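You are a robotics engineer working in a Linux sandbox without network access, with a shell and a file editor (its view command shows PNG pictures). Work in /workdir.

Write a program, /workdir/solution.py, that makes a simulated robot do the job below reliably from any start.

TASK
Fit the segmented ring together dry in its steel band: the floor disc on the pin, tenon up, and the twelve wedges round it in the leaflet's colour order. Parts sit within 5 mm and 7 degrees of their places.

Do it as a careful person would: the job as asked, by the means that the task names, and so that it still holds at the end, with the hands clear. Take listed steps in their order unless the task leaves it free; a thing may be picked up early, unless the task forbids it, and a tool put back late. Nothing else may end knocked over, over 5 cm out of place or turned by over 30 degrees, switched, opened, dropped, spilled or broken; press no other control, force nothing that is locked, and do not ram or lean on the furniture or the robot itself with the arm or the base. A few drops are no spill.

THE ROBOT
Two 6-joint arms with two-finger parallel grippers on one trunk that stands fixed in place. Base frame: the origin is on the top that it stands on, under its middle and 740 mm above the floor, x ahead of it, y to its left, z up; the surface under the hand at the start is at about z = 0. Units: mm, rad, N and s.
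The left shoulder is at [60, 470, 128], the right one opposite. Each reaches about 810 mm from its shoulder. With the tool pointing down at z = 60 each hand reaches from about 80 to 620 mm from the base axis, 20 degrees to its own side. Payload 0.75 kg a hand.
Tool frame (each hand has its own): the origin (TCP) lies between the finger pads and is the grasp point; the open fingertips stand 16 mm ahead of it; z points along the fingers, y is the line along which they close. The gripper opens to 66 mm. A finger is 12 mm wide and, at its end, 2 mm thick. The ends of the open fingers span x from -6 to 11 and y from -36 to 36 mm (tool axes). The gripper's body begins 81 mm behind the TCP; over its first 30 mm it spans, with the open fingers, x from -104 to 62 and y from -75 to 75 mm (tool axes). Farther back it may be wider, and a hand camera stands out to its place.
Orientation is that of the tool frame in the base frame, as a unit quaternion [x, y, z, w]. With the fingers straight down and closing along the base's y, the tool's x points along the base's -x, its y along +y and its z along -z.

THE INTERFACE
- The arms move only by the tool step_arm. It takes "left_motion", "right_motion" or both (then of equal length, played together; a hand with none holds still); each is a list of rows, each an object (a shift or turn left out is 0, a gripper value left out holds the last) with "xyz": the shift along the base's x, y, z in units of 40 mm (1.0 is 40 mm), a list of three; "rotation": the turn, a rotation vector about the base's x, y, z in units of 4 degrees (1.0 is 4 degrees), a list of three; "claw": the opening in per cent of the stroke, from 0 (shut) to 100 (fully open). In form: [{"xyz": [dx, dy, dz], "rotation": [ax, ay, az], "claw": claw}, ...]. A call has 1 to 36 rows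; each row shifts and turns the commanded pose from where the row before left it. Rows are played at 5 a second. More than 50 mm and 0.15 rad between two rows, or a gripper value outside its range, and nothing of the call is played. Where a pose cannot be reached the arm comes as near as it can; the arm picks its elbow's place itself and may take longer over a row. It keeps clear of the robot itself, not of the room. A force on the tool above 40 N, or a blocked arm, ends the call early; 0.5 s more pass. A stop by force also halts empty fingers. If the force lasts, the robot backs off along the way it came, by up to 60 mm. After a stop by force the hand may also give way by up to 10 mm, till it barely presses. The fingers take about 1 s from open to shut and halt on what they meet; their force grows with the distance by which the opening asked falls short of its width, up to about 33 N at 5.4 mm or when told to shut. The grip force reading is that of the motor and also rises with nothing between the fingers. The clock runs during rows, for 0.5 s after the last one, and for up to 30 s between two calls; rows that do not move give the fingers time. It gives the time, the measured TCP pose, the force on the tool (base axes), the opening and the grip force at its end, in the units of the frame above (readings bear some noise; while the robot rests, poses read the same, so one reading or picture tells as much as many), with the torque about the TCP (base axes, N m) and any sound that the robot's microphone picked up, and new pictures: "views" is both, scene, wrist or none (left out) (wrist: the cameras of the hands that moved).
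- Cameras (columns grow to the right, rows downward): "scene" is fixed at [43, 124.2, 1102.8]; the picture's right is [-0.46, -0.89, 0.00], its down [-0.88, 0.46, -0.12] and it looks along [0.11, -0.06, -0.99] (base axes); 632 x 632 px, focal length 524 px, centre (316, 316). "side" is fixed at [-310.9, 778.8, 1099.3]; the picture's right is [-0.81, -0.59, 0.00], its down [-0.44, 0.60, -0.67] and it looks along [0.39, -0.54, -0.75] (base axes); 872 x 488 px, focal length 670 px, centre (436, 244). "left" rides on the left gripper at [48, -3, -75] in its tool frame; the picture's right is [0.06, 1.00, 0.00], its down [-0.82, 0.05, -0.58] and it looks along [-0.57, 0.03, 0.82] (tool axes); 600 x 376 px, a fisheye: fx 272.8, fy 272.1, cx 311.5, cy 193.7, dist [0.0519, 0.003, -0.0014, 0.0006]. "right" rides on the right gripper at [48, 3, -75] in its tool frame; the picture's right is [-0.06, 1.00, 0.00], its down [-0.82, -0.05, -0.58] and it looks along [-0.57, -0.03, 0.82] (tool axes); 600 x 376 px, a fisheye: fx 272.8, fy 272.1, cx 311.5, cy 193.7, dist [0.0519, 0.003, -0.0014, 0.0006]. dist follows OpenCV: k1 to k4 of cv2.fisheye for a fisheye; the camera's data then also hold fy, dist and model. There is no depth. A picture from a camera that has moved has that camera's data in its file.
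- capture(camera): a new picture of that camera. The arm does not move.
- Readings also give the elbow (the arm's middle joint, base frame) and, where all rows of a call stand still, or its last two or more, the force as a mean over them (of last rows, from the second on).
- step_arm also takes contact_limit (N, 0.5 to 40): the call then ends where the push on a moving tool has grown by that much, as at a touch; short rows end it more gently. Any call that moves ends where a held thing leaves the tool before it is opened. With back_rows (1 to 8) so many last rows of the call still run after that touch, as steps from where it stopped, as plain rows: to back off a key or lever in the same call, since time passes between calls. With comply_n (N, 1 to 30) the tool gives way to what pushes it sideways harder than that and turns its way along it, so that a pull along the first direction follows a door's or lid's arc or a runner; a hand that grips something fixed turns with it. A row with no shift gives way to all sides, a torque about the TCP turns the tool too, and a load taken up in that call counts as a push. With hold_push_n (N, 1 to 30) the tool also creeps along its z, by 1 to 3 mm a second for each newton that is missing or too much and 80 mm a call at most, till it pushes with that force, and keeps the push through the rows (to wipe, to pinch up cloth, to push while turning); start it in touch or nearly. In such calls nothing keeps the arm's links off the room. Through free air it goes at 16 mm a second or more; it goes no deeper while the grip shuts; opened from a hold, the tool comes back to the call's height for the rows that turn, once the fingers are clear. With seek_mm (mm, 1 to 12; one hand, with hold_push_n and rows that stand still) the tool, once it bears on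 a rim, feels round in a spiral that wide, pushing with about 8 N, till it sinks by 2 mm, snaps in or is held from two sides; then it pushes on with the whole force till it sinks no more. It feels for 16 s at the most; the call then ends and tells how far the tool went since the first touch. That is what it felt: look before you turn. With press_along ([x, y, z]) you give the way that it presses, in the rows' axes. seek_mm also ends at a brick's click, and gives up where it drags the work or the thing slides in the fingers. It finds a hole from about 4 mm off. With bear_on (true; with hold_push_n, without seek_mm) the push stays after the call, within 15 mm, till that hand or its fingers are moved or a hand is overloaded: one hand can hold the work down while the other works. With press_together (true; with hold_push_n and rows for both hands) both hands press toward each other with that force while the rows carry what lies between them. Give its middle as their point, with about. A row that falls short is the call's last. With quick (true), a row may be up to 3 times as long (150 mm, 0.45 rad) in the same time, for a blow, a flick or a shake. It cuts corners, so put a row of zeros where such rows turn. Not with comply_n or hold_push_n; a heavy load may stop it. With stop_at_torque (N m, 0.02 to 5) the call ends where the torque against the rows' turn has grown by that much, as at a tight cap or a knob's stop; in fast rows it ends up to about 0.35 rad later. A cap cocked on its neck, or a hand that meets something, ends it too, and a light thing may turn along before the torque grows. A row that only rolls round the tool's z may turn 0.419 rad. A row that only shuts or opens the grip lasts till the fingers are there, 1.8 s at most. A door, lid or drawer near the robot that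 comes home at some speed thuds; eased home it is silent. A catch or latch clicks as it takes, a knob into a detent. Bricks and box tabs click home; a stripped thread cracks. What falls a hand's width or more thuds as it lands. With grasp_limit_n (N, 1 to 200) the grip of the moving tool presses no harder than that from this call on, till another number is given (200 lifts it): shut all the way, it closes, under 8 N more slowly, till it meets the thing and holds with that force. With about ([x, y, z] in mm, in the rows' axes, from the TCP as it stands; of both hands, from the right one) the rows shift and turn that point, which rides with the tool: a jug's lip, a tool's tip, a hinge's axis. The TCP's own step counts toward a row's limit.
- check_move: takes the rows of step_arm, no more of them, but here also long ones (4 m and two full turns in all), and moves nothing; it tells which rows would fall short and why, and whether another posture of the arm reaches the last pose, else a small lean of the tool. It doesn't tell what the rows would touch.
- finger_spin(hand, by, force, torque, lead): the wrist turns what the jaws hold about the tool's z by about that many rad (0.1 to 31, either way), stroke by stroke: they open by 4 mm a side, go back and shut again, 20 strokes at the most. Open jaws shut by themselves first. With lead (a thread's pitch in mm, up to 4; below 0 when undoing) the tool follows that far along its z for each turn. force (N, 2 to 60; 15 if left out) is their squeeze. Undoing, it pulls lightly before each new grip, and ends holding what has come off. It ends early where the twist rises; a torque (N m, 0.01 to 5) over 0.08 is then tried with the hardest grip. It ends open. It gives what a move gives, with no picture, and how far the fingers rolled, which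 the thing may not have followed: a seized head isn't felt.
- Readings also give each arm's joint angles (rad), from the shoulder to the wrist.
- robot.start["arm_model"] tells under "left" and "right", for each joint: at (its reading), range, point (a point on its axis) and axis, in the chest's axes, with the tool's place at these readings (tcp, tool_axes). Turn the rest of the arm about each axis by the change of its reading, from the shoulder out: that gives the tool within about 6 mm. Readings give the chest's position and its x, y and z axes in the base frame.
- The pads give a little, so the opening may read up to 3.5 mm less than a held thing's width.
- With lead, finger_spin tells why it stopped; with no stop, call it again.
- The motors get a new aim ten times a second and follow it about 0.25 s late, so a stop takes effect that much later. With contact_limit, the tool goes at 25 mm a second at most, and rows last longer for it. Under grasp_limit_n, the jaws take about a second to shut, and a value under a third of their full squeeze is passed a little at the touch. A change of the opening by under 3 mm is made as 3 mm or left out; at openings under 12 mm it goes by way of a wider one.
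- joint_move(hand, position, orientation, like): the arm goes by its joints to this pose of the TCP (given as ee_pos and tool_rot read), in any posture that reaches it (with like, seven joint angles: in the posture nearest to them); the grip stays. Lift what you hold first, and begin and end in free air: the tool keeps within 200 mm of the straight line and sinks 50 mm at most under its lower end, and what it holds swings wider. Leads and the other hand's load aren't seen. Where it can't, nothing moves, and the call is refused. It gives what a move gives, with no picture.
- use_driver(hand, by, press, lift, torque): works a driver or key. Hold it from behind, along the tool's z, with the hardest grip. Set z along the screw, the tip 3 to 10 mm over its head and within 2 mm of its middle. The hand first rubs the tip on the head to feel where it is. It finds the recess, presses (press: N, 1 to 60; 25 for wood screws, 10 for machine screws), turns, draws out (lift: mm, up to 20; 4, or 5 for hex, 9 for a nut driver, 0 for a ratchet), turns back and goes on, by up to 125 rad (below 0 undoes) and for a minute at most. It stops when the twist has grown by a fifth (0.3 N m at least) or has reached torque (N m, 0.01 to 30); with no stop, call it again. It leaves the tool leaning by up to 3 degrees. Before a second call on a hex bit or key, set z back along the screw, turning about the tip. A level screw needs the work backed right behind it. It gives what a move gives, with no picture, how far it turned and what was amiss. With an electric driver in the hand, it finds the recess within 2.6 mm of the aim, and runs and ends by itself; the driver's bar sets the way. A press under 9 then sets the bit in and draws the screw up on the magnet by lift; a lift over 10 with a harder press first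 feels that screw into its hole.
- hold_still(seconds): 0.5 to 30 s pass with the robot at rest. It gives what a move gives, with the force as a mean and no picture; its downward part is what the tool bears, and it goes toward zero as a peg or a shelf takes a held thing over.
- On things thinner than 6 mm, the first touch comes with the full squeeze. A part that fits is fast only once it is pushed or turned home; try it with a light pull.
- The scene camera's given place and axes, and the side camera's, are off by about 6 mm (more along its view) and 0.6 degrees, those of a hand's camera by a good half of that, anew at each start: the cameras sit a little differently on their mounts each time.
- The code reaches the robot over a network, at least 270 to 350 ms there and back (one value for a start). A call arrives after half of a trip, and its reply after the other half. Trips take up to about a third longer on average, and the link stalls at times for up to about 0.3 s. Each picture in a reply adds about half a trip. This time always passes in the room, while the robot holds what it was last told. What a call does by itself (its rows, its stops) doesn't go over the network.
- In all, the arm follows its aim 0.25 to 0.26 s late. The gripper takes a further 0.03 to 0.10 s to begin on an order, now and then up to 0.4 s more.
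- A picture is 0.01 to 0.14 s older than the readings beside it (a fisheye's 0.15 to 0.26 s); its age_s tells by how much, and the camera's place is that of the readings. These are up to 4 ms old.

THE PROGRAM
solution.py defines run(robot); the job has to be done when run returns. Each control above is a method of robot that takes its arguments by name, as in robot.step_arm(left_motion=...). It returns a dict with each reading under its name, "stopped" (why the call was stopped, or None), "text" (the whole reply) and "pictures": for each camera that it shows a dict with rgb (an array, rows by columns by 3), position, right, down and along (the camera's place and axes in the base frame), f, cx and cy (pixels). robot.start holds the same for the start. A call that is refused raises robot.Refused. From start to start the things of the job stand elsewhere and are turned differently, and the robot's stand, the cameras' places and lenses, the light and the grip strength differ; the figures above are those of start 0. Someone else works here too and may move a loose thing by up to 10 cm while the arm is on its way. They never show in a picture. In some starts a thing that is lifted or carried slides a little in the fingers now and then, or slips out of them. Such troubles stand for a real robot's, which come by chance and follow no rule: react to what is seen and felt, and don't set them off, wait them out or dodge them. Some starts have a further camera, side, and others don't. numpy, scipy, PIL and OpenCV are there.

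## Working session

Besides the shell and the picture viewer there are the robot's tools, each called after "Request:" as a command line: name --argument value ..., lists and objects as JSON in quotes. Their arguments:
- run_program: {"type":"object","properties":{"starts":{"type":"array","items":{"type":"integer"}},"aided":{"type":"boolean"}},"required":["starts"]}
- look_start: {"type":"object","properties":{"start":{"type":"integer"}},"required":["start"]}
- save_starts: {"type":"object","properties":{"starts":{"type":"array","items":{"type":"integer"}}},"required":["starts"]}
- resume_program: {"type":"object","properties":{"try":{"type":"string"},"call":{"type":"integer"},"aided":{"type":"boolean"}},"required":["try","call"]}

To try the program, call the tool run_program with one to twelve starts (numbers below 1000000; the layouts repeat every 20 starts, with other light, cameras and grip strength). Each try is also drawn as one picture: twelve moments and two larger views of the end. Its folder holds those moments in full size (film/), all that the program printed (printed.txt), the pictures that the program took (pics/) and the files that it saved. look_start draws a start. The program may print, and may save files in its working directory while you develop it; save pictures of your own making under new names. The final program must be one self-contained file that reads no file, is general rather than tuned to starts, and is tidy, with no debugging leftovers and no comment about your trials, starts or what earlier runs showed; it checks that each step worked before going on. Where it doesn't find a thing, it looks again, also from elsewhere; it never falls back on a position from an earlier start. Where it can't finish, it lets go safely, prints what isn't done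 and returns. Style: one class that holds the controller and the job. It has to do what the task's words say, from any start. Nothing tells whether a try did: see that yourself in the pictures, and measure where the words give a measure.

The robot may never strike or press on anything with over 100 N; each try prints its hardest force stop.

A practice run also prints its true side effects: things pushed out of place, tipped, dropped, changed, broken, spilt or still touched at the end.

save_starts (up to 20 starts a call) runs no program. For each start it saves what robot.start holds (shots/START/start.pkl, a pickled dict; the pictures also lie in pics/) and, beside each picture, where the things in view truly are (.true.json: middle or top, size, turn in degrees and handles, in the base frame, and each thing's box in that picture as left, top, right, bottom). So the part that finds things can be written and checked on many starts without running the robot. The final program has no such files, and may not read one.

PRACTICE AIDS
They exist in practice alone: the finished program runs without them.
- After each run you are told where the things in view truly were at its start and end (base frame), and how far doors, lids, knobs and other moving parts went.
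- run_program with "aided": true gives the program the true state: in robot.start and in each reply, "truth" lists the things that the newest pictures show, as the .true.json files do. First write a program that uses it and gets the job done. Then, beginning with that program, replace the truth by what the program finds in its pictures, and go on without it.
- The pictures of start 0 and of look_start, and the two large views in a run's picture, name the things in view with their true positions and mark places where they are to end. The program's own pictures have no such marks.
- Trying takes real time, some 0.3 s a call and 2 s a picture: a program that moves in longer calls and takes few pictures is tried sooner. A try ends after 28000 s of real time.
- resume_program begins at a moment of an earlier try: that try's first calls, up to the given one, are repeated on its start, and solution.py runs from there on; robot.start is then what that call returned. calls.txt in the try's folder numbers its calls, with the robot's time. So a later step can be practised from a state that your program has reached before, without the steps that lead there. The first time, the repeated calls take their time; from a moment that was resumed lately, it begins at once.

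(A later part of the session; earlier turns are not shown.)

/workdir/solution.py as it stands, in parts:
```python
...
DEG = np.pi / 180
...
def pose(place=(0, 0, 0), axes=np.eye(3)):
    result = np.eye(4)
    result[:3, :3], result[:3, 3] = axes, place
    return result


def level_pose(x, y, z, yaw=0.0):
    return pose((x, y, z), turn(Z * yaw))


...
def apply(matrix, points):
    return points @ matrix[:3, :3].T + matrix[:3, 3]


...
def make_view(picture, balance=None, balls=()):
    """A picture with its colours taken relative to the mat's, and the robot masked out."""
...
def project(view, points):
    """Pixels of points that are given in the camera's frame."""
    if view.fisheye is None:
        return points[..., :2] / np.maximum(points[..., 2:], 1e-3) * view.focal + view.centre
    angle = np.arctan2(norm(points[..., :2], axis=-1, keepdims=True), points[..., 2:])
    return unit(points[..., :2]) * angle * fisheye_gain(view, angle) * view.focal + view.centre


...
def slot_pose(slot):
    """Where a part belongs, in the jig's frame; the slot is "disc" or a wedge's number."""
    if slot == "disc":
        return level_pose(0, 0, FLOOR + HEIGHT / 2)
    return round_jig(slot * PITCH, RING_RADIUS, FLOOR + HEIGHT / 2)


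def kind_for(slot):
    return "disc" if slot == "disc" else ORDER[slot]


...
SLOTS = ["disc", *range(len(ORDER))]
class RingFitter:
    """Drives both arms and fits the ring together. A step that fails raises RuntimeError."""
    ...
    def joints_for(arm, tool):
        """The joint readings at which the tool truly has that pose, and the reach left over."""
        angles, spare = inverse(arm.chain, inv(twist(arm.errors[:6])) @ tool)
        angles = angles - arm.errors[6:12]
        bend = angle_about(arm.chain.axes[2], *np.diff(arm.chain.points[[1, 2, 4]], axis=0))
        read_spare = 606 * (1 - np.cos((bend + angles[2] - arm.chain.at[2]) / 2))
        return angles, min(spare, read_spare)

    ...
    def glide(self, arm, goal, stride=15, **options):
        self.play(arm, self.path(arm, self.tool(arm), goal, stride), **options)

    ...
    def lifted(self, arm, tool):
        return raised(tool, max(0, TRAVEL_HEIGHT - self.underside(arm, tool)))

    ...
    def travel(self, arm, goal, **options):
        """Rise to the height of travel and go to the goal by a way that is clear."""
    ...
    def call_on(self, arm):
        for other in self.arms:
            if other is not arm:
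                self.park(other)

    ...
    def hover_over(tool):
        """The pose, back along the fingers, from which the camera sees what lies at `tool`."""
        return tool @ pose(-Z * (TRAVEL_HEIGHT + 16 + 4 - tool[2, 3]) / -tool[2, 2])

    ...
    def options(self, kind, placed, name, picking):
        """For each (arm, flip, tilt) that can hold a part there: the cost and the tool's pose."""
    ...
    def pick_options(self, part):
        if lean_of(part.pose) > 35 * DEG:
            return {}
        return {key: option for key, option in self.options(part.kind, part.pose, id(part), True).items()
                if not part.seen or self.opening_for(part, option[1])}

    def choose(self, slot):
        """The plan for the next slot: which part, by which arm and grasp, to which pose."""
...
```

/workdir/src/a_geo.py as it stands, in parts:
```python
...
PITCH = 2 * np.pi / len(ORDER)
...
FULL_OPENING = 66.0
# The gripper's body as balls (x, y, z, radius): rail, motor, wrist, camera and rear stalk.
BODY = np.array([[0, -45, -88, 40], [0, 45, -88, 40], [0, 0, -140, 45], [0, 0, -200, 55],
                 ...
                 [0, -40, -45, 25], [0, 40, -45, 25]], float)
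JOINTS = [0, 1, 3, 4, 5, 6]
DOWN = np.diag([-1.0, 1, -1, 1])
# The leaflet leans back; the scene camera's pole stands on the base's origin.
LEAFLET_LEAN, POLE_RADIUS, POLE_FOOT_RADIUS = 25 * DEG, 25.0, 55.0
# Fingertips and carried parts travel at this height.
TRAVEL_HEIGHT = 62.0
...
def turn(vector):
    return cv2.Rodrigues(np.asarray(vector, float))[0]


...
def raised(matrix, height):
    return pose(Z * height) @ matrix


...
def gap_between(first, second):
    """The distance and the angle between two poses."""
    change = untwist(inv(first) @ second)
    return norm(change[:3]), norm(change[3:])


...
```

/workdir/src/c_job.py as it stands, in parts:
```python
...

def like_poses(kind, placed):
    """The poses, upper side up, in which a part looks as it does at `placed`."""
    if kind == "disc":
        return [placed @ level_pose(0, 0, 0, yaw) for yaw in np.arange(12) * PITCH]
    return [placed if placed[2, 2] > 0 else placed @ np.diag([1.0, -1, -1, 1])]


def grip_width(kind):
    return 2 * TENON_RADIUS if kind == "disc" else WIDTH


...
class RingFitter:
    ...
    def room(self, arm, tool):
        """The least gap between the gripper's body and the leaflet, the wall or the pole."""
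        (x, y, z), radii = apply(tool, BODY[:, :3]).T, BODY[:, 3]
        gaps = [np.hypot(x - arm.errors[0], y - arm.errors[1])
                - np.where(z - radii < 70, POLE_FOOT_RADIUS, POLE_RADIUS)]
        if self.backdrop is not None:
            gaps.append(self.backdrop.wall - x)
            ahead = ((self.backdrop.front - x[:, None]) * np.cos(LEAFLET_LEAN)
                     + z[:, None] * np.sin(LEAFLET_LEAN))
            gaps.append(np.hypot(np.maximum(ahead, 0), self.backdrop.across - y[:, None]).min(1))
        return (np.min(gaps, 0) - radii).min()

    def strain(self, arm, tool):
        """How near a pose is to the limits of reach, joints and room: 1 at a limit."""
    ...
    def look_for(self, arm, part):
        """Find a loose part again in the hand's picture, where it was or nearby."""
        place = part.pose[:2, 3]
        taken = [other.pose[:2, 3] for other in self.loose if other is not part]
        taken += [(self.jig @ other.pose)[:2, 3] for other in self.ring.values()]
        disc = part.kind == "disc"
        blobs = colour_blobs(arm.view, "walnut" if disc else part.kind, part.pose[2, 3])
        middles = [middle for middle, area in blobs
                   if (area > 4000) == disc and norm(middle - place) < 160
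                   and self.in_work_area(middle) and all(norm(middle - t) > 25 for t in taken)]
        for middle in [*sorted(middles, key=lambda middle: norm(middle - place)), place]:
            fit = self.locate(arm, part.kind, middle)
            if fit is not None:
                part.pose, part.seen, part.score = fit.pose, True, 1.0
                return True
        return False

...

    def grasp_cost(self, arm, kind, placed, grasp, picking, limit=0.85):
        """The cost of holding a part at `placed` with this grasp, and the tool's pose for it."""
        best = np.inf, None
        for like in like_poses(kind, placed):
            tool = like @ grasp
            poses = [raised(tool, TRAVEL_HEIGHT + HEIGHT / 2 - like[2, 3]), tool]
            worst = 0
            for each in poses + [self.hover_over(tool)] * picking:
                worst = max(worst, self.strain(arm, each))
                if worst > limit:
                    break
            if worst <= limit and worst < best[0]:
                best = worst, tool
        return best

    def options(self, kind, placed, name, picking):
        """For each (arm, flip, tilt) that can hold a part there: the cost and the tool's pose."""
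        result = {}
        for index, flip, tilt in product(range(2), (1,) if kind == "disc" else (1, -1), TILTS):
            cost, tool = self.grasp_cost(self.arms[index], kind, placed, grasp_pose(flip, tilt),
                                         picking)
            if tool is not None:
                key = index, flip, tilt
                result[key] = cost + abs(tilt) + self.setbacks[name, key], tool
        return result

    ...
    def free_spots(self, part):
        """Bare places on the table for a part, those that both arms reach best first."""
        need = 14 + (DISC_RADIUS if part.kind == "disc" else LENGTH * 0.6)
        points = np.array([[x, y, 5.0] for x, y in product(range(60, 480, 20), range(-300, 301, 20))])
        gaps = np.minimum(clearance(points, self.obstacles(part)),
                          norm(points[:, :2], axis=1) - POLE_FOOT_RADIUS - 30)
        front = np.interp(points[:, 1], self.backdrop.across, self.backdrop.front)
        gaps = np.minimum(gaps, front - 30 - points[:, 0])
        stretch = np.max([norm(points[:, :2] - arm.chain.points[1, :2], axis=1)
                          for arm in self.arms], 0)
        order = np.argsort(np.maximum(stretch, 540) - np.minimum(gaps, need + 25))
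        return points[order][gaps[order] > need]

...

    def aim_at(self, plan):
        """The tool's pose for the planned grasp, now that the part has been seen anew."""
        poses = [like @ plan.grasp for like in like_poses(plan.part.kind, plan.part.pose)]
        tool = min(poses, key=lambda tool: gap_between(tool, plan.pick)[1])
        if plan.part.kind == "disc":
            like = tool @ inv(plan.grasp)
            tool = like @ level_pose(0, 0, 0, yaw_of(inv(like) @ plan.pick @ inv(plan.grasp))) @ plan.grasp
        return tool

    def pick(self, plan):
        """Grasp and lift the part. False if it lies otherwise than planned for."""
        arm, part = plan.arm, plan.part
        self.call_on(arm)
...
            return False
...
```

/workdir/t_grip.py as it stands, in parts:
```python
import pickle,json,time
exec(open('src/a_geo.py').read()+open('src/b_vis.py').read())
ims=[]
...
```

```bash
        self.travel(arm, self.hover_over(plan.pick), opening=FULL_OPENING, look=True)
        if not self.look_for(arm, part):
            self.loose = [other for other in self.loose if other is not part]
            return False
        tool = self.aim_at(plan)
        distance, angle = gap_between(tool, plan.pick)
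        opening = self.opening_for(part, tool)
        cost = self.grasp_cost(arm, "wedge", tool @ inv(plan.grasp), plan.grasp, True, 1)[0]
        self.debug("seen", part.kind, part.pose[:3, 3], round(distance, 1), round(angle / DEG), opening, cost)  #D
        if distance > 30 or angle > 30 * DEG or opening is None or cost > 1:
            return False
        for back, tolerance in ((24, 2.0), (0, 3.0)):
            for _ in range(3):
                self.glide(arm, tool @ pose(-Z * back), opening=opening, look=True,
                           touching=not back)
                doubt = level_spread(part.pose, 2, 2, 0.7, 0.01 if part.kind == "disc" else 2)
                fit = self.refine(arm, part.kind, part.pose, doubt, (10, 5, 2.5),
                                  self.placed_solids())
                if fit.count < 20 or fit.share < 0.55:
                    self.debug(" gone", fit.count, fit.share)  #D
                    self.glide(arm, self.hover_over(tool))
                    return False
                part.pose = fit.pose
                tool = self.aim_at(plan)
                distance, angle = gap_between(self.tool(arm), tool @ pose(-Z * back))
                self.debug(" near", back, fit.count, round(fit.share, 2), round(distance, 1), round(angle / DEG, 1), untwist(inv(tool @ pose(-Z * back)) @ self.tool(arm))[:3])  #D
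                if distance + 20 * angle < tolerance:
                    break
        if distance > 5:
            raise RuntimeError(f"the fingers do not get round the {part.kind} part")
        arm.grip = inv(self.tool(arm)) @ tool @ inv(plan.grasp)
        arm.grip[1, 3] = 0
        self.play(arm, [], opening=0)
        arm.held = part
        self.glide(arm, self.lifted(arm, self.tool(arm)), look=True)
        self.debug("gripped", self.opening(arm))  #D
        self.sight_held(arm)
        return True

    def let_go(self, arm):
        """Open the fingers, draw them up and look at the part that they leave."""
        part, tool = arm.held, self.tool(arm)
        part.pose = tool @ arm.grip
        self.play(arm, [], opening=grip_width(part.kind) + 13)
        arm.held = None
        self.glide(arm, raised(tool, 20))
        self.glide(arm, self.lifted(arm, self.tool(arm)), opening=FULL_OPENING, look=True)
        return part

    def set_down(self, arm, tool):
        """Put the held part on the table, where the tool's pose says."""
        self.travel(arm, self.lifted(arm, tool), look=True)
        self.sight_held(arm)
        placed = tool @ arm.grip
        placed = level_pose(*placed[:2, 3], HEIGHT / 2, yaw_of(placed))
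        tool = placed @ inv(arm.grip)
        self.glide(arm, raised(tool, 12))
        self.settle(arm, raised(tool, 12), 2)
        self.glide(arm, raised(tool, -3), stride=5, touching=True)
        part = self.let_go(arm)
        self.look_for(arm, part)

    def target_for(self, slot):
        """A wedge's angle in the ring, and how far beside that it comes down (both rad).

        The wedges are set a little closer than their pitch, which leaves room for the last.
        """
        before, after = (self.ring.get(each % len(ORDER)) for each in (slot - 1, slot + 1))
        nominal = slot * PITCH

        def offset(part, pitches):
            return wrap(np.arctan2(*part.pose[1::-1, 3]) + pitches * PITCH - nominal)

        if before and after:
            return nominal + (offset(before, 1) + offset(after, -1)) / 2, 0
        shift = (1.5 - 0.3 * slot) / RING_RADIUS
        if before:
            shift = max(shift, offset(before, 1) - 0.6 / RING_RADIUS)
        return nominal + shift, 1 / RING_RADIUS

    def steer(self, arm, jig, goal, tolerance):
        """Bring the held part to a pose in the jig's frame, by sight. Gives the jig as seen."""
        for _ in range(5):
            self.glide(arm, jig @ goal @ inv(arm.grip), look=True)
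            self.sight_held(arm)
            held = self.tool(arm) @ arm.grip
            jig = self.sight_jig(arm, solids(arm.held.kind, held))
            miss = untwist(inv(jig @ goal) @ held)
            self.debug("steer", goal[2, 3].round(), miss * [1, 1, 1, 57, 57, 57])  #D
            if norm(miss * [1, 0.7, 0.3, 5, 5, 15]) < tolerance:
                break
        return jig

    def lower(self, arm, jig, goal):
        """Lower the held part to its seat. Gives how far above the seat it stays."""
        self.glide(arm, raised(jig @ goal @ inv(arm.grip), -2.5), stride=4, look=True, touching=True)
        self.sight_held(arm)
        miss = untwist(inv(jig @ goal) @ self.tool(arm) @ arm.grip)
        self.debug("lower", miss * [1, 1, 1, 57, 57, 57], self.reply[f"{arm.hand}_contact_force"])  #D
        return miss[2]

    def insert(self, plan):
        """Carry the held part to its slot, seat it there and let go of it."""
        arm, slot = plan.arm, plan.slot
        seat = inv(self.jig) @ plan.place @ inv(plan.grasp)
        high = TRAVEL_HEIGHT - FLOOR
        self.travel(arm, raised(self.jig @ seat @ inv(arm.grip), high), look=True)
        self.sight_held(arm)
        jig = self.sight_jig(arm, solids(arm.held.kind, self.tool(arm) @ arm.grip), learn=True)
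        if slot == "disc":
            stages = [(raised(seat, 26), 2.0), (raised(seat, 12), 0.5)]
            entry = home = seat
        else:
            angle, beside = self.target_for(slot)
            level = seat[2, 3]
            entry = round_jig(angle + beside, RING_RADIUS, level)
            home = round_jig(angle, RING_RADIUS + 1.5, level)
            stages = [(round_jig(angle + 2.5 * beside, RING_RADIUS + 3, level + HEIGHT + 5), 1.2),
                      (round_jig(angle + 1.5 * beside, RING_RADIUS + 1.5, level + 15), 1.5),
                      (raised(entry, 12), 0.5)]
        for goal, tolerance in stages:
            jig = self.steer(arm, jig, goal, tolerance)
        for out, along in ((0, 0), (-0.7, 0), (0.7, 0), (0, 0.8), (0, -0.8)):
            shifted = entry @ pose((out, along, 0))
            if out or along:
                jig = self.steer(arm, jig, raised(shifted, 12), 0.4)
            if self.lower(arm, jig, shifted) < 2.5:
                break
        else:
            raise RuntimeError(f"the {arm.held.kind} part does not go home")
        if slot != "disc":
            self.glide(arm, raised(jig @ home @ inv(arm.grip), -1), stride=2, touching=True)
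        self.check_seat(arm, self.let_go(arm), slot)

    def check_seat(self, arm, part, slot):
        """Measure a part that was just set in the ring, and count it as placed if it is."""
        jig = self.sight_jig(arm, solids(part.kind, part.pose))
        guess = jig @ slot_pose(slot)
        if slot != "disc":
            guess = jig @ round_jig(self.target_for(slot)[0], RING_RADIUS + 0.5, guess[2, 3] - jig[2, 3])
        doubt = level_spread(guess, 2, 0.3, 0.2, 0.01 if slot == "disc" else 2)
        fit = self.refine(arm, part.kind, guess, doubt, (8, 4, 2), self.placed_solids())
        distance, angle = gap_between(jig @ slot_pose(slot), fit.pose)
        self.debug("SEAT", slot, fit.count, round(fit.share, 2), untwist(inv(jig @ slot_pose(slot)) @ fit.pose) * [1, 1, 1, 57, 57, 57])  #D
        part.pose = fit.pose
        if fit.count < 20 or fit.share < 0.5 or distance > 4 or angle > 5 * DEG:
            raise RuntimeError(f"the {part.kind} part does not sit in its place")
        part.pose = inv(jig) @ fit.pose
        self.ring[slot] = part
        self.loose = [other for other in self.loose if other is not part]

    # ------------------------------------------------------------ the whole job

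    def fill(self, slot):
        """One move toward filling a slot: a part goes there, or to where it can be regrasped."""
        plan = self.choose(slot)
        if plan is None:
            self.survey(kind_for(slot))
            plan = self.choose(slot)
        if plan is None:
            raise RuntimeError(f"no {kind_for(slot)} part can be taken up")
        self.debug("PLAN", slot, plan.slot, plan.arm.hand, plan.key[1], round(plan.key[2] / DEG), plan.pick[:3, 3], plan.place[:3, 3])  #D
        if self.pick(plan):
            if plan.slot is None:
                self.set_down(plan.arm, plan.place)
            else:
                self.insert(plan)

    def run(self):
        self.find_jig()
        for arm in self.arms[::-1]:
            self.calibrate(arm)
        self.survey("disc")
        for _ in range(40):
            empty = [slot for slot in SLOTS if slot not in self.ring]
            if not empty:
                break
            self.fill(empty[0])
        for arm in self.arms:
            self.park(arm)
EOF
cat > src/z_debug.py <<'EOF'


class Logged:
    def __init__(self, robot):
        self.robot, self.start, self.Refused, self.log, self.n = robot, robot.start, robot.Refused, [], 0
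    def __getattr__(self, name):
        def call(**kw):
            r = getattr(self.robot, name)(**kw)
            self.n += 1
            self.log.append((name, kw, {k: ({c: {a: b for a, b in p.items() if a != 'rgb'} for c, p in v.items()} if k == 'pictures' else v) for k, v in r.items()}))
            return r
        return call


def run(robot):
    import pickle, traceback, time
    np.set_printoptions(precision=1, suppress=True, linewidth=200, legacy='1.25')
    logged = Logged(robot)
    lines = []
    def debug(self, *a):
        lines.append(' '.join(map(str, (logged.n, *a))))
    RingFitter.debug = debug
    job = RingFitter(logged)
    try:
        job.run()
    except Exception:
        lines.append(traceback.format_exc()); print(traceback.format_exc()[-600:])
    print('placed', len(job.ring), 'calls', logged.n, 'clock', job.reply['clock'])
    open('debug.txt', 'w').write('\n'.join(lines) + '\n')
    pickle.dump(({k: v for k, v in robot.start.items()}, logged.log), open('log.pkl', 'wb'))
EOF
cat > build.py <<'EOF'
import sys
text=''.join(open(f'src/{n}.py').read() for n in ('a_geo','b_vis','c_job'))
if 'final' in sys.argv:
    text=''.join(l for l in text.splitlines(True) if not l.rstrip().endswith('#D'))+'\n\ndef run(robot):\n    RingFitter(robot).run()\n'
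else:
    text+=open('src/z_debug.py').read()
open('solution.py','w').write(text); compile(text,'solution.py','exec'); print(len(text.splitlines()),'lines')
EOF
python3 build.py; python3 t_scene.py | cut -c1-260
```

```text
1417 lines
0 yaw -1.0 9 score [40. 73.] bare 49.0 area [ 859. 2764.] d 8.0 wall 703 433 [('BAD', 'maple', 4, 0.4), ('walnut', array([382, 351]), 1572, 0.45, 0.54, 0.92), ('walnut', array([406, 302]), 1338, 0.49, 0.41, 0.97)]
1 yaw -0.5 12 score [63. 75.] bare 56.0 area [1140. 1945.] d 3.0 wall 727 527 []
2 yaw -0.5 11 score [44. 76.] bare 50.0 area [1197. 2853.] d 4.0 wall 752 477 [('BAD', 'maple', 4, 0.49), ('BAD', 'maple', 4, 0.44), ('maple', array([287, 493]), 1724, 0.47, 0.71, 0.77)]
3 yaw -0.5 9 score [34. 72.] bare 49.0 area [ 467. 1731.] d 13.0 wall 715 440 [('BAD', 'maple', -5, 0.34), ('maple', array([ 663, -526]), 440, 0.48, 0.55, 1.0), ('BAD', 'padauk', 108, 0.44)]
4 yaw 0.0 11 score [65. 74.] bare 52.0 area [ 873. 1940.] d 2.0 wall 751 476 [('maple', array([287, 573]), 1745, 0.6, 0.53, 1.0)]
5 yaw 0.0 13 score [50. 77.] bare 59.0 area [1142. 1946.] d 4.0 wall 721 521 [('BAD', 'maple', 0, 0.5), ('maple', array([ 676, -561]), 634, 0.48, 0.58, 1.0)]
6 yaw -120.0 11 score [26. 77.] bare 49.0 area [ 286. 1664.] d 11.0 wall 687 417 [('BAD', 'maple', 94, 0.26), ('BAD', 'walnut', 3, 0.4), ('walnut', array([443, 350]), 1166, 0.49, 0.65, 0.88), ('walnut', array([419, 412]), 847, 0.48, 0.73, 0.89)]
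7 yaw 0.5 12 score [59. 71.] bare 44.0 area [ 908. 1739.] d 3.0 wall 747 542 [('BAD', 'maple', 0, 0.59)]
8 yaw 0.0 8 score [24. 75.] bare 22.0 area [ 922. 4713.] d 22.0 wall 703 493 [('maple', array([233, 570]), 1888, 0.55, 0.69, 0.91), ('BAD', 'maple', 132, 0.24)]
9 yaw 0.5 8 score [40. 77.] bare 51.0 area [1081. 3135.] d 5.0 wall 748 548 [('maple', array([300, 470]), 1242, 0.55, 0.37, 0.8), ('maple', array([391, 451]), 2026, 0.55, 0.63, 0.95), ('maple', array([495, 438]), 1576, 0.56, 0.79, 0.85), ('BAD', 'maple', 0, 0.
10 yaw 0.5 11 score [42. 71.] bare 53.0 area [ 937. 1905.] d 9.0 wall 706 436 [('maple', array([242, 494]), 2575, 0.49, 0.53, 1.0), ('maple', array([460, 498]), 1854, 0.57, 0.32, 0.91), ('BAD', 'maple', 4, 0.42), ('maple', array([ 672, -586]), 562, 0.53, 0.57,
11 yaw 0.0 10 score [66. 74.] bare 56.0 area [1031. 1746.] d 5.0 wall 703 503 [('maple', array([236, 446]), 1019, 0.45, 0.58, 0.66), ('maple', array([362, 503]), 2325, 0.47, 0.58, 0.88)]
12 yaw 0.0 12 score [55. 73.] bare 57.0 area [1013. 1887.] d 4.0 wall 759 489 [('BAD', 'maple', 178, 0.55)]
13 yaw 0.0 10 score [61. 75.] bare 54.0 area [1000. 1792.] d 2.0 wall 712 507 []
14 yaw 1.5 12 score [62. 77.] bare 49.0 area [1028. 1684.] d 6.0 wall 657 442 [('maple', array([300, 581]), 2432, 0.63, 0.47, 1.0)]
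15 yaw -119.0 10 score [42. 76.] bare 55.0 area [1108. 1849.] d 3.0 wall 737 542 [('BAD', 'maple', 3, 0.42), ('maple', array([480, -26]), 1625, 0.47, 0.5, 0.97)]
16 yaw 0.0 12 score [64. 73.] bare 47.0 area [1061. 2079.] d 3.0 wall 728 383 [('maple', array([191, 514]), 1667, 0.47, 0.68, 0.86), ('maple', array([415, 565]), 2361, 0.61, 0.5, 1.0)]
17 yaw 0.5 11 score [53. 74.] bare 50.0 area [ 865. 1843.] d 9.0 wall 755 485 [('BAD', 'maple', -2, 0.53)]
18 yaw 0.5 13 score [65. 70.] bare 48.0 area [ 802. 1696.] d 3.0 wall 711 511 []
19 yaw -0.5 12 score [58. 64.] bare 30.0 area [ 726. 1790.] d 3.0 wall 740 470 [('maple', array([ 261, -520]), 2367, 0.46, 0.47, 1.0), ('BAD', 'maple', -1, 0.58), ('maple', array([ 428, -520]), 659, 0.47, 0.47, 1.0), ('BAD', 'maple', -8, 0.59), ('maple', array
```

```bash
cd /workdir && cat > t_plan.py <<'EOF'
import pickle,json,time,sys
import numpy as np
import solution as S
from solution import *
np.set_printoptions(precision=0,suppress=True,linewidth=200,legacy='1.25')
plates=pickle.load(open('tmp/plates.pkl','rb'))
RingFitter.debug=lambda s,*a:None
class Rb: pass
for i in map(int,sys.argv[1:]):
    s=pickle.load(open(f'shots/{i}/start.pkl','rb')); rb=Rb(); rb.start=s; t0=time.time()
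    J=RingFitter(rb); J.jig=level_pose(*plates[i][0],0)
    T={}
    for cam in ('scene','side','left','right'):
        for t in json.load(open(f'shots/{i}/pics/000_{cam}.true.json'))['things']: T[(t['name'],*t['centre'])]=t
    for t in T.values():
        if 'wedge' in t['name'] or 'floor disc' in t['name']:
            J.loose.append(Record(kind='disc' if 'disc' in t['name'] else t['name'].split()[0],pose=level_pose(*t['centre'],(t['yaw']+90)*DEG),score=1,seen=True))
    lf=min((t for t in T.values() if t['name']=='leaflet'),key=lambda t:abs(t['centre'][1]-J.jig[1,3]))
    ac=np.arange(-700,701,5.); sl=-np.tan((lf['yaw']+90)*DEG); f0=lf['centre'][0]-96; dy=ac-lf['centre'][1]
    J.backdrop=Record(across=ac,front=np.minimum(f0+sl*dy+np.maximum(abs(dy)-210,0)*3.2,f0+200),wall=f0+200)
    out=[]; n=len(J.loose)
    def fake(arm,poses,**k):
        arm.angles=J.joints_for(arm,poses[-1])[0]; fake.rows+=len(poses)
    fake.rows=0; J.play=fake
    for _ in range(30):
        empty=[x for x in SLOTS if x not in J.ring]
        if not empty: break
        p=J.choose(empty[0])
        if p is None:
            k=kind_for(empty[0]); out.append(f'NONE{empty[0]}:{[(q.pose[:2,3],len(J.pick_options(q))) for q in J.loose if q.kind==k]},{len(J.options(k,J.jig@slot_pose(empty[0]),0,False))}'); J.ring[empty[0]]=Record(kind=k,pose=slot_pose(empty[0])); continue
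        try:
            J.call_on(p.arm); J.travel(p.arm,J.hover_over(p.pick)); J.glide(p.arm,p.pick); p.arm.held=p.part; p.arm.grip=inv(p.grasp)
            J.travel(p.arm,J.lifted(p.arm,p.place))
        except RuntimeError as e: out.append('NOWAY')
        p.arm.held=None
        out.append(f"{p.arm.hand[0]}{round(p.key[2]/DEG) or ''}"+(f'>{p.place[:2,3]}' if p.slot is None else ''))
        if p.slot is None: p.part.pose=p.place@inv(p.grasp)
        else:
            J.loose=[q for q in J.loose if q is not p.part]; p.part.pose=slot_pose(p.slot); J.ring[p.slot]=p.part
    print(i,n,J.jig[:2,3],' '.join(out),fake.rows,round(time.time()-t0),flush=True)
EOF
export OMP_NUM_THREADS=1; (python3 t_plan.py 0 1 2 3 4 5 6 7 8 9 > tmp/p1.txt 2>&1 &) ; python3 t_plan.py 10 11 12 13 14 15 16 17 18 19 > tmp/p2.txt 2>&1; sleep 15; cat tmp/p1.txt tmp/p2.txt
```

```text
0 13 [311.  69.] l r24 l l l l8 r-16 r8 r r r r r-8 724 4
1 13 [ 357. -180.] l-16>[220.   1.] r r l>[258.   0.] r l32 r r r r16 r16 r r r r 777 6
2 13 [357.  20.] l l8 l l l l r-8 r r8 r r r r-8 563 4
3 13 [309.  69.] l l l l l l r-16 r r r r r NONE11:[(array([455.,  53.]), 0)],18 588 4
4 13 [358.  70.] l r32 l l l16 l l16 r8 r r r r8 l8 849 4
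5 13 [307.  21.] l l l l l r16 l r r NONE8:[(array([ 458., -103.]), 0), (array([ 27., 107.]), 0)],28 r NONE10:[(array([ 458., -103.]), 0), (array([ 27., 107.]), 0)],14 r 528 4
6 13 [308.  70.] l l l l l l r-16 r r r r r8 l 687 4
7 13 [358. -30.] l8 r8 l-8 l l l r r r r r-16 r r 665 4
8 13 [308.  71.] l l l l l l16 r-16 r r r r r r-8 624 4
9 13 [357. -29.] l8 r24 l8 l l l r r r r r r r 719 4
10 13 [307. -29.] l r r8 l l l l l r r r r r 624 4
11 13 [307. -30.] l r8 l l l r r r r r r r r 703 4
12 13 [358.  70.] l r32 r16>[165. -37.] l l l l r-24 r8 r r r r8 r-16 638 5
13 13 [308. -30.] l r l l l l r r r r r r r 573 4
14 13 [257.  19.] l r l l l r8 l r r r r8 r NONE11:[(array([  39., -104.]), 0)],17 591 4
15 13 [358. -30.] l8 r8 l-8 l l8 l l r r r r r r 782 4
16 13 [259.  20.] l r8 l l l r8 r r r r r NONE10:[(array([405., -11.]), 0)],26 NONE11:[(array([401., -88.]), 0)],17 592 4
17 13 [357.  21.] l r24 l l l8 l r-8 r r r r r r-8 678 4
Traceback (most recent call last):
  File "/workdir/t_plan.py", line 18, in <module>
    lf=min((t for t in T.values() if t['name']=='leaflet'),key=lambda t:abs(t['centre'][1]-J.jig[1,3]))
ValueError: min() iterable argument is empty
```

```bash
cd /workdir && cat > t_near.py <<'EOF'
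import pickle,json
from solution import *
np.set_printoptions(precision=0,suppress=True,linewidth=200,legacy='1.25')
plates=pickle.load(open('tmp/plates.pkl','rb'))
ims=[]
for i,P in ((3,(455,53)),(5,(458,-103)),(16,(405,-11)),(16,(401,-88)),(5,(27,107)),(14,(39,-104))):
    s=pickle.load(open(f'shots/{i}/start.pkl','rb'))
    T={}
    for cam in ('scene','side','left','right'):
        for t in json.load(open(f'shots/{i}/pics/000_{cam}.true.json'))['things']: T[(t['name'],*t['centre'])]=t
    print(i,[(t['centre'],t['yaw'],t['size']) for t in T.values() if t['name']=='leaflet' or norm(np.array(t['centre'][:2])-P)<3])
    row=[]
    for cam in ('scene','side'):
        v=make_view(s['pictures'][cam]); c=project(v,apply(inv(v.pose),np.array([*P,12.]))).astype(int)
        im=cv2.copyMakeBorder(v.rgb.astype(np.uint8)[:,:,::-1],400,400,400,400,cv2.BORDER_CONSTANT)[c[1]+330:c[1]+470,c[0]+330:c[0]+470]
        row.append(cv2.resize(im,(300,300),interpolation=cv2.INTER_CUBIC))
    ims.append(np.vstack(row))
cv2.imwrite('tmp/a.png',np.hstack(ims))
EOF
python3 t_near.py
```

```text
3 [([455.0, 53.0, 12.0], 83.0, [52.0, 30.0, 24.0]), ([589.0, 5.0, 133.0], -89.0, [420.0, 193.0, 265.0])]
5 [([458.0, -103.0, 12.0], 96.0, [52.0, 30.0, 24.0]), ([593.0, -40.0, 133.0], -90.0, [420.0, 193.0, 265.0])]
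16 [([405.0, -11.0, 12.0], -90.0, [52.0, 30.0, 24.0]), ([536.0, -1.0, 133.0], -90.0, [420.0, 193.0, 265.0])]
16 [([401.0, -88.0, 12.0], -101.0, [52.0, 30.0, 24.0]), ([536.0, -1.0, 133.0], -90.0, [420.0, 193.0, 265.0])]
5 [([27.0, 107.0, 12.0], 157.0, [52.0, 30.0, 24.0]), ([593.0, -40.0, 133.0], -90.0, [420.0, 193.0, 265.0])]
14 [([39.0, -104.0, 12.0], -162.0, [52.0, 30.0, 24.0]), ([545.0, -42.0, 133.0], -91.0, [420.0, 193.0, 265.0])]
```

View /workdir/tmp/a.png

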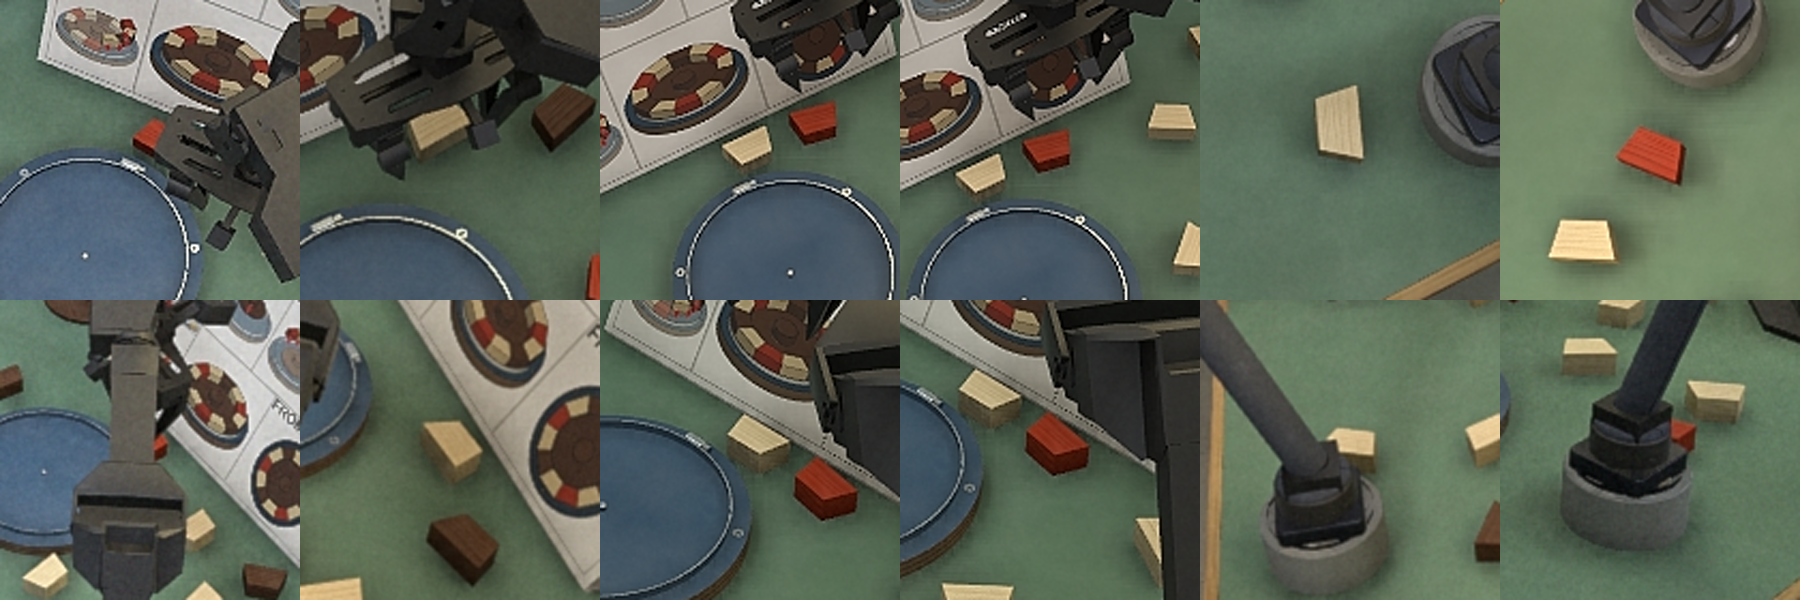

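```bash
cd /workdir && python3 - <<'EOF'
a=open('src/a_geo.py').read()
i=a.index("# The gripper's body as balls"); j=a.index("JOINTS = [")
a=a[:i]+'''# The gripper as balls (x, y, z, radius): motor, wrist, camera, rear stalk, rail and fingers.
BODY = np.array([[0, 0, -125, 45], [0, 0, -200, 55], [52, 0, -85, 20], [-55, 0, -130, 30],
                 [-95, 0, -125, 38], *product((-14, 14), (-61, 61), [-95], [15]),
                 *product([0], (-42, 42), [-60], [20]), *product([0], (-27, 27), [-15], [12])], float)
'''+a[j:]
a=a.replace('''# The leaflet leans back; the scene camera's pole stands on the base's origin.
LEAFLET_LEAN, POLE_RADIUS, POLE_FOOT_RADIUS = 25 * DEG, 25.0, 55.0
''','''# The leaflet leans back. The scene camera's pole stands on the base's origin: (radius, top).
LEAFLET_LEAN = 26 * DEG
POLE = np.array([[54, 55], [37, 110], [22, 1100]], float)
''')
open('src/a_geo.py','w').write(a)
c=open('src/c_job.py').read()
c=c.replace('''        gaps = [np.hypot(x - arm.errors[0], y - arm.errors[1])
                - np.where(z - radii < 70, POLE_FOOT_RADIUS, POLE_RADIUS)]
''','''        from_pole = np.hypot(x - arm.errors[0], y - arm.errors[1])
        gaps = [np.hypot(np.maximum(from_pole - radius, 0), np.maximum(z - top, 0))
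                for radius, top in POLE]
''')
c=c.replace("norm(points[:, :2], axis=1) - POLE_FOOT_RADIUS - 30)","norm(points[:, :2], axis=1) - POLE[0, 0] - 30)")
c=c.replace('''def like_poses(kind, placed):
    """The poses, upper side up, in which a part looks as it does at `placed`."""
    if kind == "disc":
        return [placed @ level_pose(0, 0, 0, yaw) for yaw in np.arange(12) * PITCH]
    return [placed if placed[2, 2] > 0 else placed @ np.diag([1.0, -1, -1, 1])]
''','''def upright(placed):
    """A part's pose with its upper side called the top; a wedge is the same either way up."""
    return placed if placed[2, 2] > 0 else placed @ np.diag([1.0, -1, -1, 1])


def freedoms(kind, picking):
    """The turns of a part that the hand may assume, each with its cost.

    The disc is round. A wedge in a tight spot may be taken askew; it rights itself in the pads.
    """
    if kind == "disc":
        return [(level_pose(0, 0, 0, yaw), 0) for yaw in np.arange(12) * PITCH]
    leans = (0, 8, -8) if picking else (0,)
    return [(pose(axes=turn(Y * lean * DEG)), abs(lean) / 16) for lean in leans]
''')
i=c.index("    def grasp_cost("); j=c.index("    def options(")
c=c[:i]+'''    def grasp_strain(self, arm, tool, picking, limit):
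        """The worst strain at a grasp and above it; infinite if that passes the limit."""
        poses = [raised(tool, TRAVEL_HEIGHT + 26 - tool[2, 3]), tool]
        worst = 0
        for each in poses + [self.hover_over(tool)] * picking:
            worst = max(worst, self.strain(arm, each))
            if worst > limit:
                return np.inf
        return worst

    def grasp_cost(self, arm, kind, placed, grasp, picking, limit=0.85):
        """The cost of holding a part at `placed` with this grasp, and the tool's pose for it."""
        best = np.inf, None
        for freedom, extra in freedoms(kind, picking):
            if extra < best[0]:
                tool = placed @ freedom @ grasp
                cost = extra + self.grasp_strain(arm, tool, picking, limit)
                if cost < best[0]:
                    best = cost, tool
        return best

'''+c[j:]
i=c.index("    def aim_at("); j=c.index("    def pick(self")
c=c[:i]+c[j:]
c=c.replace('''        self.travel(arm, self.hover_over(plan.pick), opening=FULL_OPENING, look=True)
''','''        relative = inv(part.pose) @ plan.pick
        self.travel(arm, self.hover_over(plan.pick), opening=grip_width(part.kind) + 18, look=True)
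''')
c=c.replace("tool = self.aim_at(plan)","tool = part.pose @ relative")
c=c.replace('''        cost = self.grasp_cost(arm, "wedge", tool @ inv(plan.grasp), plan.grasp, True, 1)[0]''','''        cost = self.grasp_strain(arm, tool, True, 1)''')
c=c.replace("part.pose, part.seen, part.score = fit.pose, True, 1.0","part.pose, part.seen, part.score = upright(fit.pose), True, 1.0")
c=c.replace("self.lifted(arm, self.tool(arm)), opening=FULL_OPENING, look=True)","self.lifted(arm, self.tool(arm)), look=True)")
open('src/c_job.py','w').write(c)
t=open('t_plan.py').read()
t=t.replace("    lf=min((t for t in T.values() if t['name']=='leaflet'),key=lambda t:abs(t['centre'][1]-J.jig[1,3]))","    lf=min((t for t in T.values() if t['name']=='leaflet'),key=lambda t:abs(t['centre'][1]-J.jig[1,3]),default=dict(centre=[600,0],yaw=-90))")
t=t.replace("+(f'>{p.place","+('*' if gap_between(p.part.pose@p.grasp,p.pick)[1]>.05 and p.part.kind!='disc' else '')+(f'>{p.place")
open('t_plan.py','w').write(t)
EOF
python3 build.py; export OMP_NUM_THREADS=1; (python3 t_plan.py 0 1 2 3 4 5 6 7 8 9 > tmp/p1.txt 2>&1 &) ; python3 t_plan.py 10 11 12 13 14 15 16 17 18 19 > tmp/p2.txt 2>&1; sleep 8; cat tmp/p1.txt tmp/p2.txt
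```

```text
1426 lines
0 13 [311.  69.] l r24 l l l l r-16 r r r r r r-8 796 5
1 13 [ 357. -180.] l-16>[220.   1.] r r r l32 r r r r16 r16 r l>[278.   0.] r r r 769 7
2 13 [357.  20.] l l8 l l l l r-8 r r8 r r r r-8 595 5
3 13 [309.  69.] l l l l l l r-16 r r r r r l 735 5
4 13 [358.  70.] l r32 l l l16 l r-16 r8 r r r r8 l8 757 5
5 13 [307.  21.] l l l l* l l l r r r r r r 516 5
6 13 [308.  70.] l l l l l l r-16 r r r r r8 l 675 5
7 13 [358. -30.] l8 r8 l-8 l l l r r r r r-8 r r 685 5
8 13 [308.  71.] l l l l* l l r-16 r r r r r r-8 625 5
9 13 [357. -29.] l8 r24 l8 l l l r r r r r r r 719 5
10 13 [307. -29.] l r r8 l l l l l r r r r r 614 5
11 13 [307. -30.] l r8 l l l r r r r r r r r 666 5
12 13 [358.  70.] l r32 l8* l l l r-24 r8 r r r r8 r-16 612 5
13 13 [308. -30.] l r l l l l r r r r r r r 572 5
14 13 [257.  19.] l r l l l r8 l r r* r r8 r r 664 5
15 13 [358. -30.] l8 r8 l-8 l l8 l l r r r r r r 774 5
16 13 [259.  20.] l r16 l l-8 l l r r r r r r r 689 5
17 13 [357.  21.] l r24 l l l8 l r-8 r r r r r r-8 671 5
18 13 [307.  70.] l r24 l l24 l l* l r r r r r r-8 704 5
19 13 [358.  70.] l l32 l l l l l r8 r r r* r8 r-16 597 5
```

Request:
run_program --starts '[10]' --aided true

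```text
start 10: the program ran to its end; ended at 245 s after 106 calls; force stops 0; side effects: sr wedge5 is still touched; sr wedge5 does not stay where it was left; picture: runs/008_start10/film.png
truly, at the start (base frame, mm): walnut floor disc middle [493.0, 258.0, 12.0], turned 63.0 degrees; maple wedge middle [162.0, 104.0, 12.0], turned 113.0 degrees; padauk wedge middle [144.0, 19.0, 12.0], turned -157.0 degrees; walnut wedge middle [405.0, -216.0, 12.0], turned 107.0 degrees; maple wedge middle [308.0, -246.0, 12.0], turned -112.0 degrees; padauk wedge middle [116.0, -125.0, 12.0], turned 100.0 degrees; walnut wedge middle [213.0, -233.0, 12.0], turned -157.0 degrees; maple wedge middle [429.0, -419.0, 12.0], turned 158.0 degrees; maple wedge middle [270.0, -432.0, 12.0], turned 117.0 degrees; walnut wedge middle [114.0, 201.0, 12.0], turned 108.0 degrees; maple wedge middle [281.0, 242.0, 12.0], turned -152.0 degrees; maple wedge middle [257.0, 378.0, 12.0], turned 126.0 degrees; padauk wedge middle [421.0, 112.0, 12.0], turned 43.0 degrees; leaflet middle [584.0, -69.0, 133.0], turned -89.0 degrees; small plywood quarter middle [346.0, 500.0, 6.0], turned -90.0 degrees; small plywood quarter middle [451.0, 490.0, 6.0], turned -90.0 degrees
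truly, at the end (base frame, mm): walnut floor disc middle [308.0, -30.0, 30.0], turned 32.0 degrees; maple wedge middle [162.0, 104.0, 12.0], turned 113.0 degrees; padauk wedge middle [144.0, 19.0, 12.0], turned -157.0 degrees; walnut wedge middle [379.0, 16.0, 45.0], turned -57.0 degrees; maple wedge middle [308.0, -246.0, 12.0], turned -112.0 degrees; padauk wedge middle [116.0, -125.0, 12.0], turned 100.0 degrees; walnut wedge middle [213.0, -233.0, 12.0], turned -157.0 degrees; maple wedge middle [429.0, -419.0, 12.0], turned 158.0 degrees; maple wedge middle [390.0, -28.0, 30.0], turned -89.0 degrees; walnut wedge middle [114.0, 201.0, 12.0], turned 108.0 degrees; maple wedge middle [281.0, 242.0, 12.0], turned -152.0 degrees; maple wedge middle [257.0, 378.0, 12.0], turned 126.0 degrees; padauk wedge middle [421.0, 112.0, 12.0], turned 43.0 degrees; leaflet middle [584.0, -69.0, 133.0], turned -89.0 degrees; small plywood quarter middle [241.0, 500.0, 6.0], turned -90.0 degrees; small plywood quarter middle [346.0, 500.0, 6.0], turned -90.0 degrees
 "solution.py", line 1421, in run
    job.run()
    ~~~~~~~^^
  File "solution.py", line 1394, in run
    self.fill(empty[0])
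    ~~~~~~~~~^^^^^^^^^^
  File "solution.py", line 1383, in fill
    self.insert(plan)
    ~~~~~~~~~~~^^^^^^
  File "solution.py", line 1338, in insert
    jig = self.steer(arm, jig, goal, tolerance)
  File "solution.py", line 1301, in steer
    self.sight_held(arm)
    ~~~~~~~~~~~~~~~^^^^^
  File "solution.py", line 1050, in sight_held
    raise RuntimeError(f"cannot make out the {kind} part in the fingers")
RuntimeError: cannot make out the walnut part in the fingers

placed 2 calls 106 clock 245.0
```

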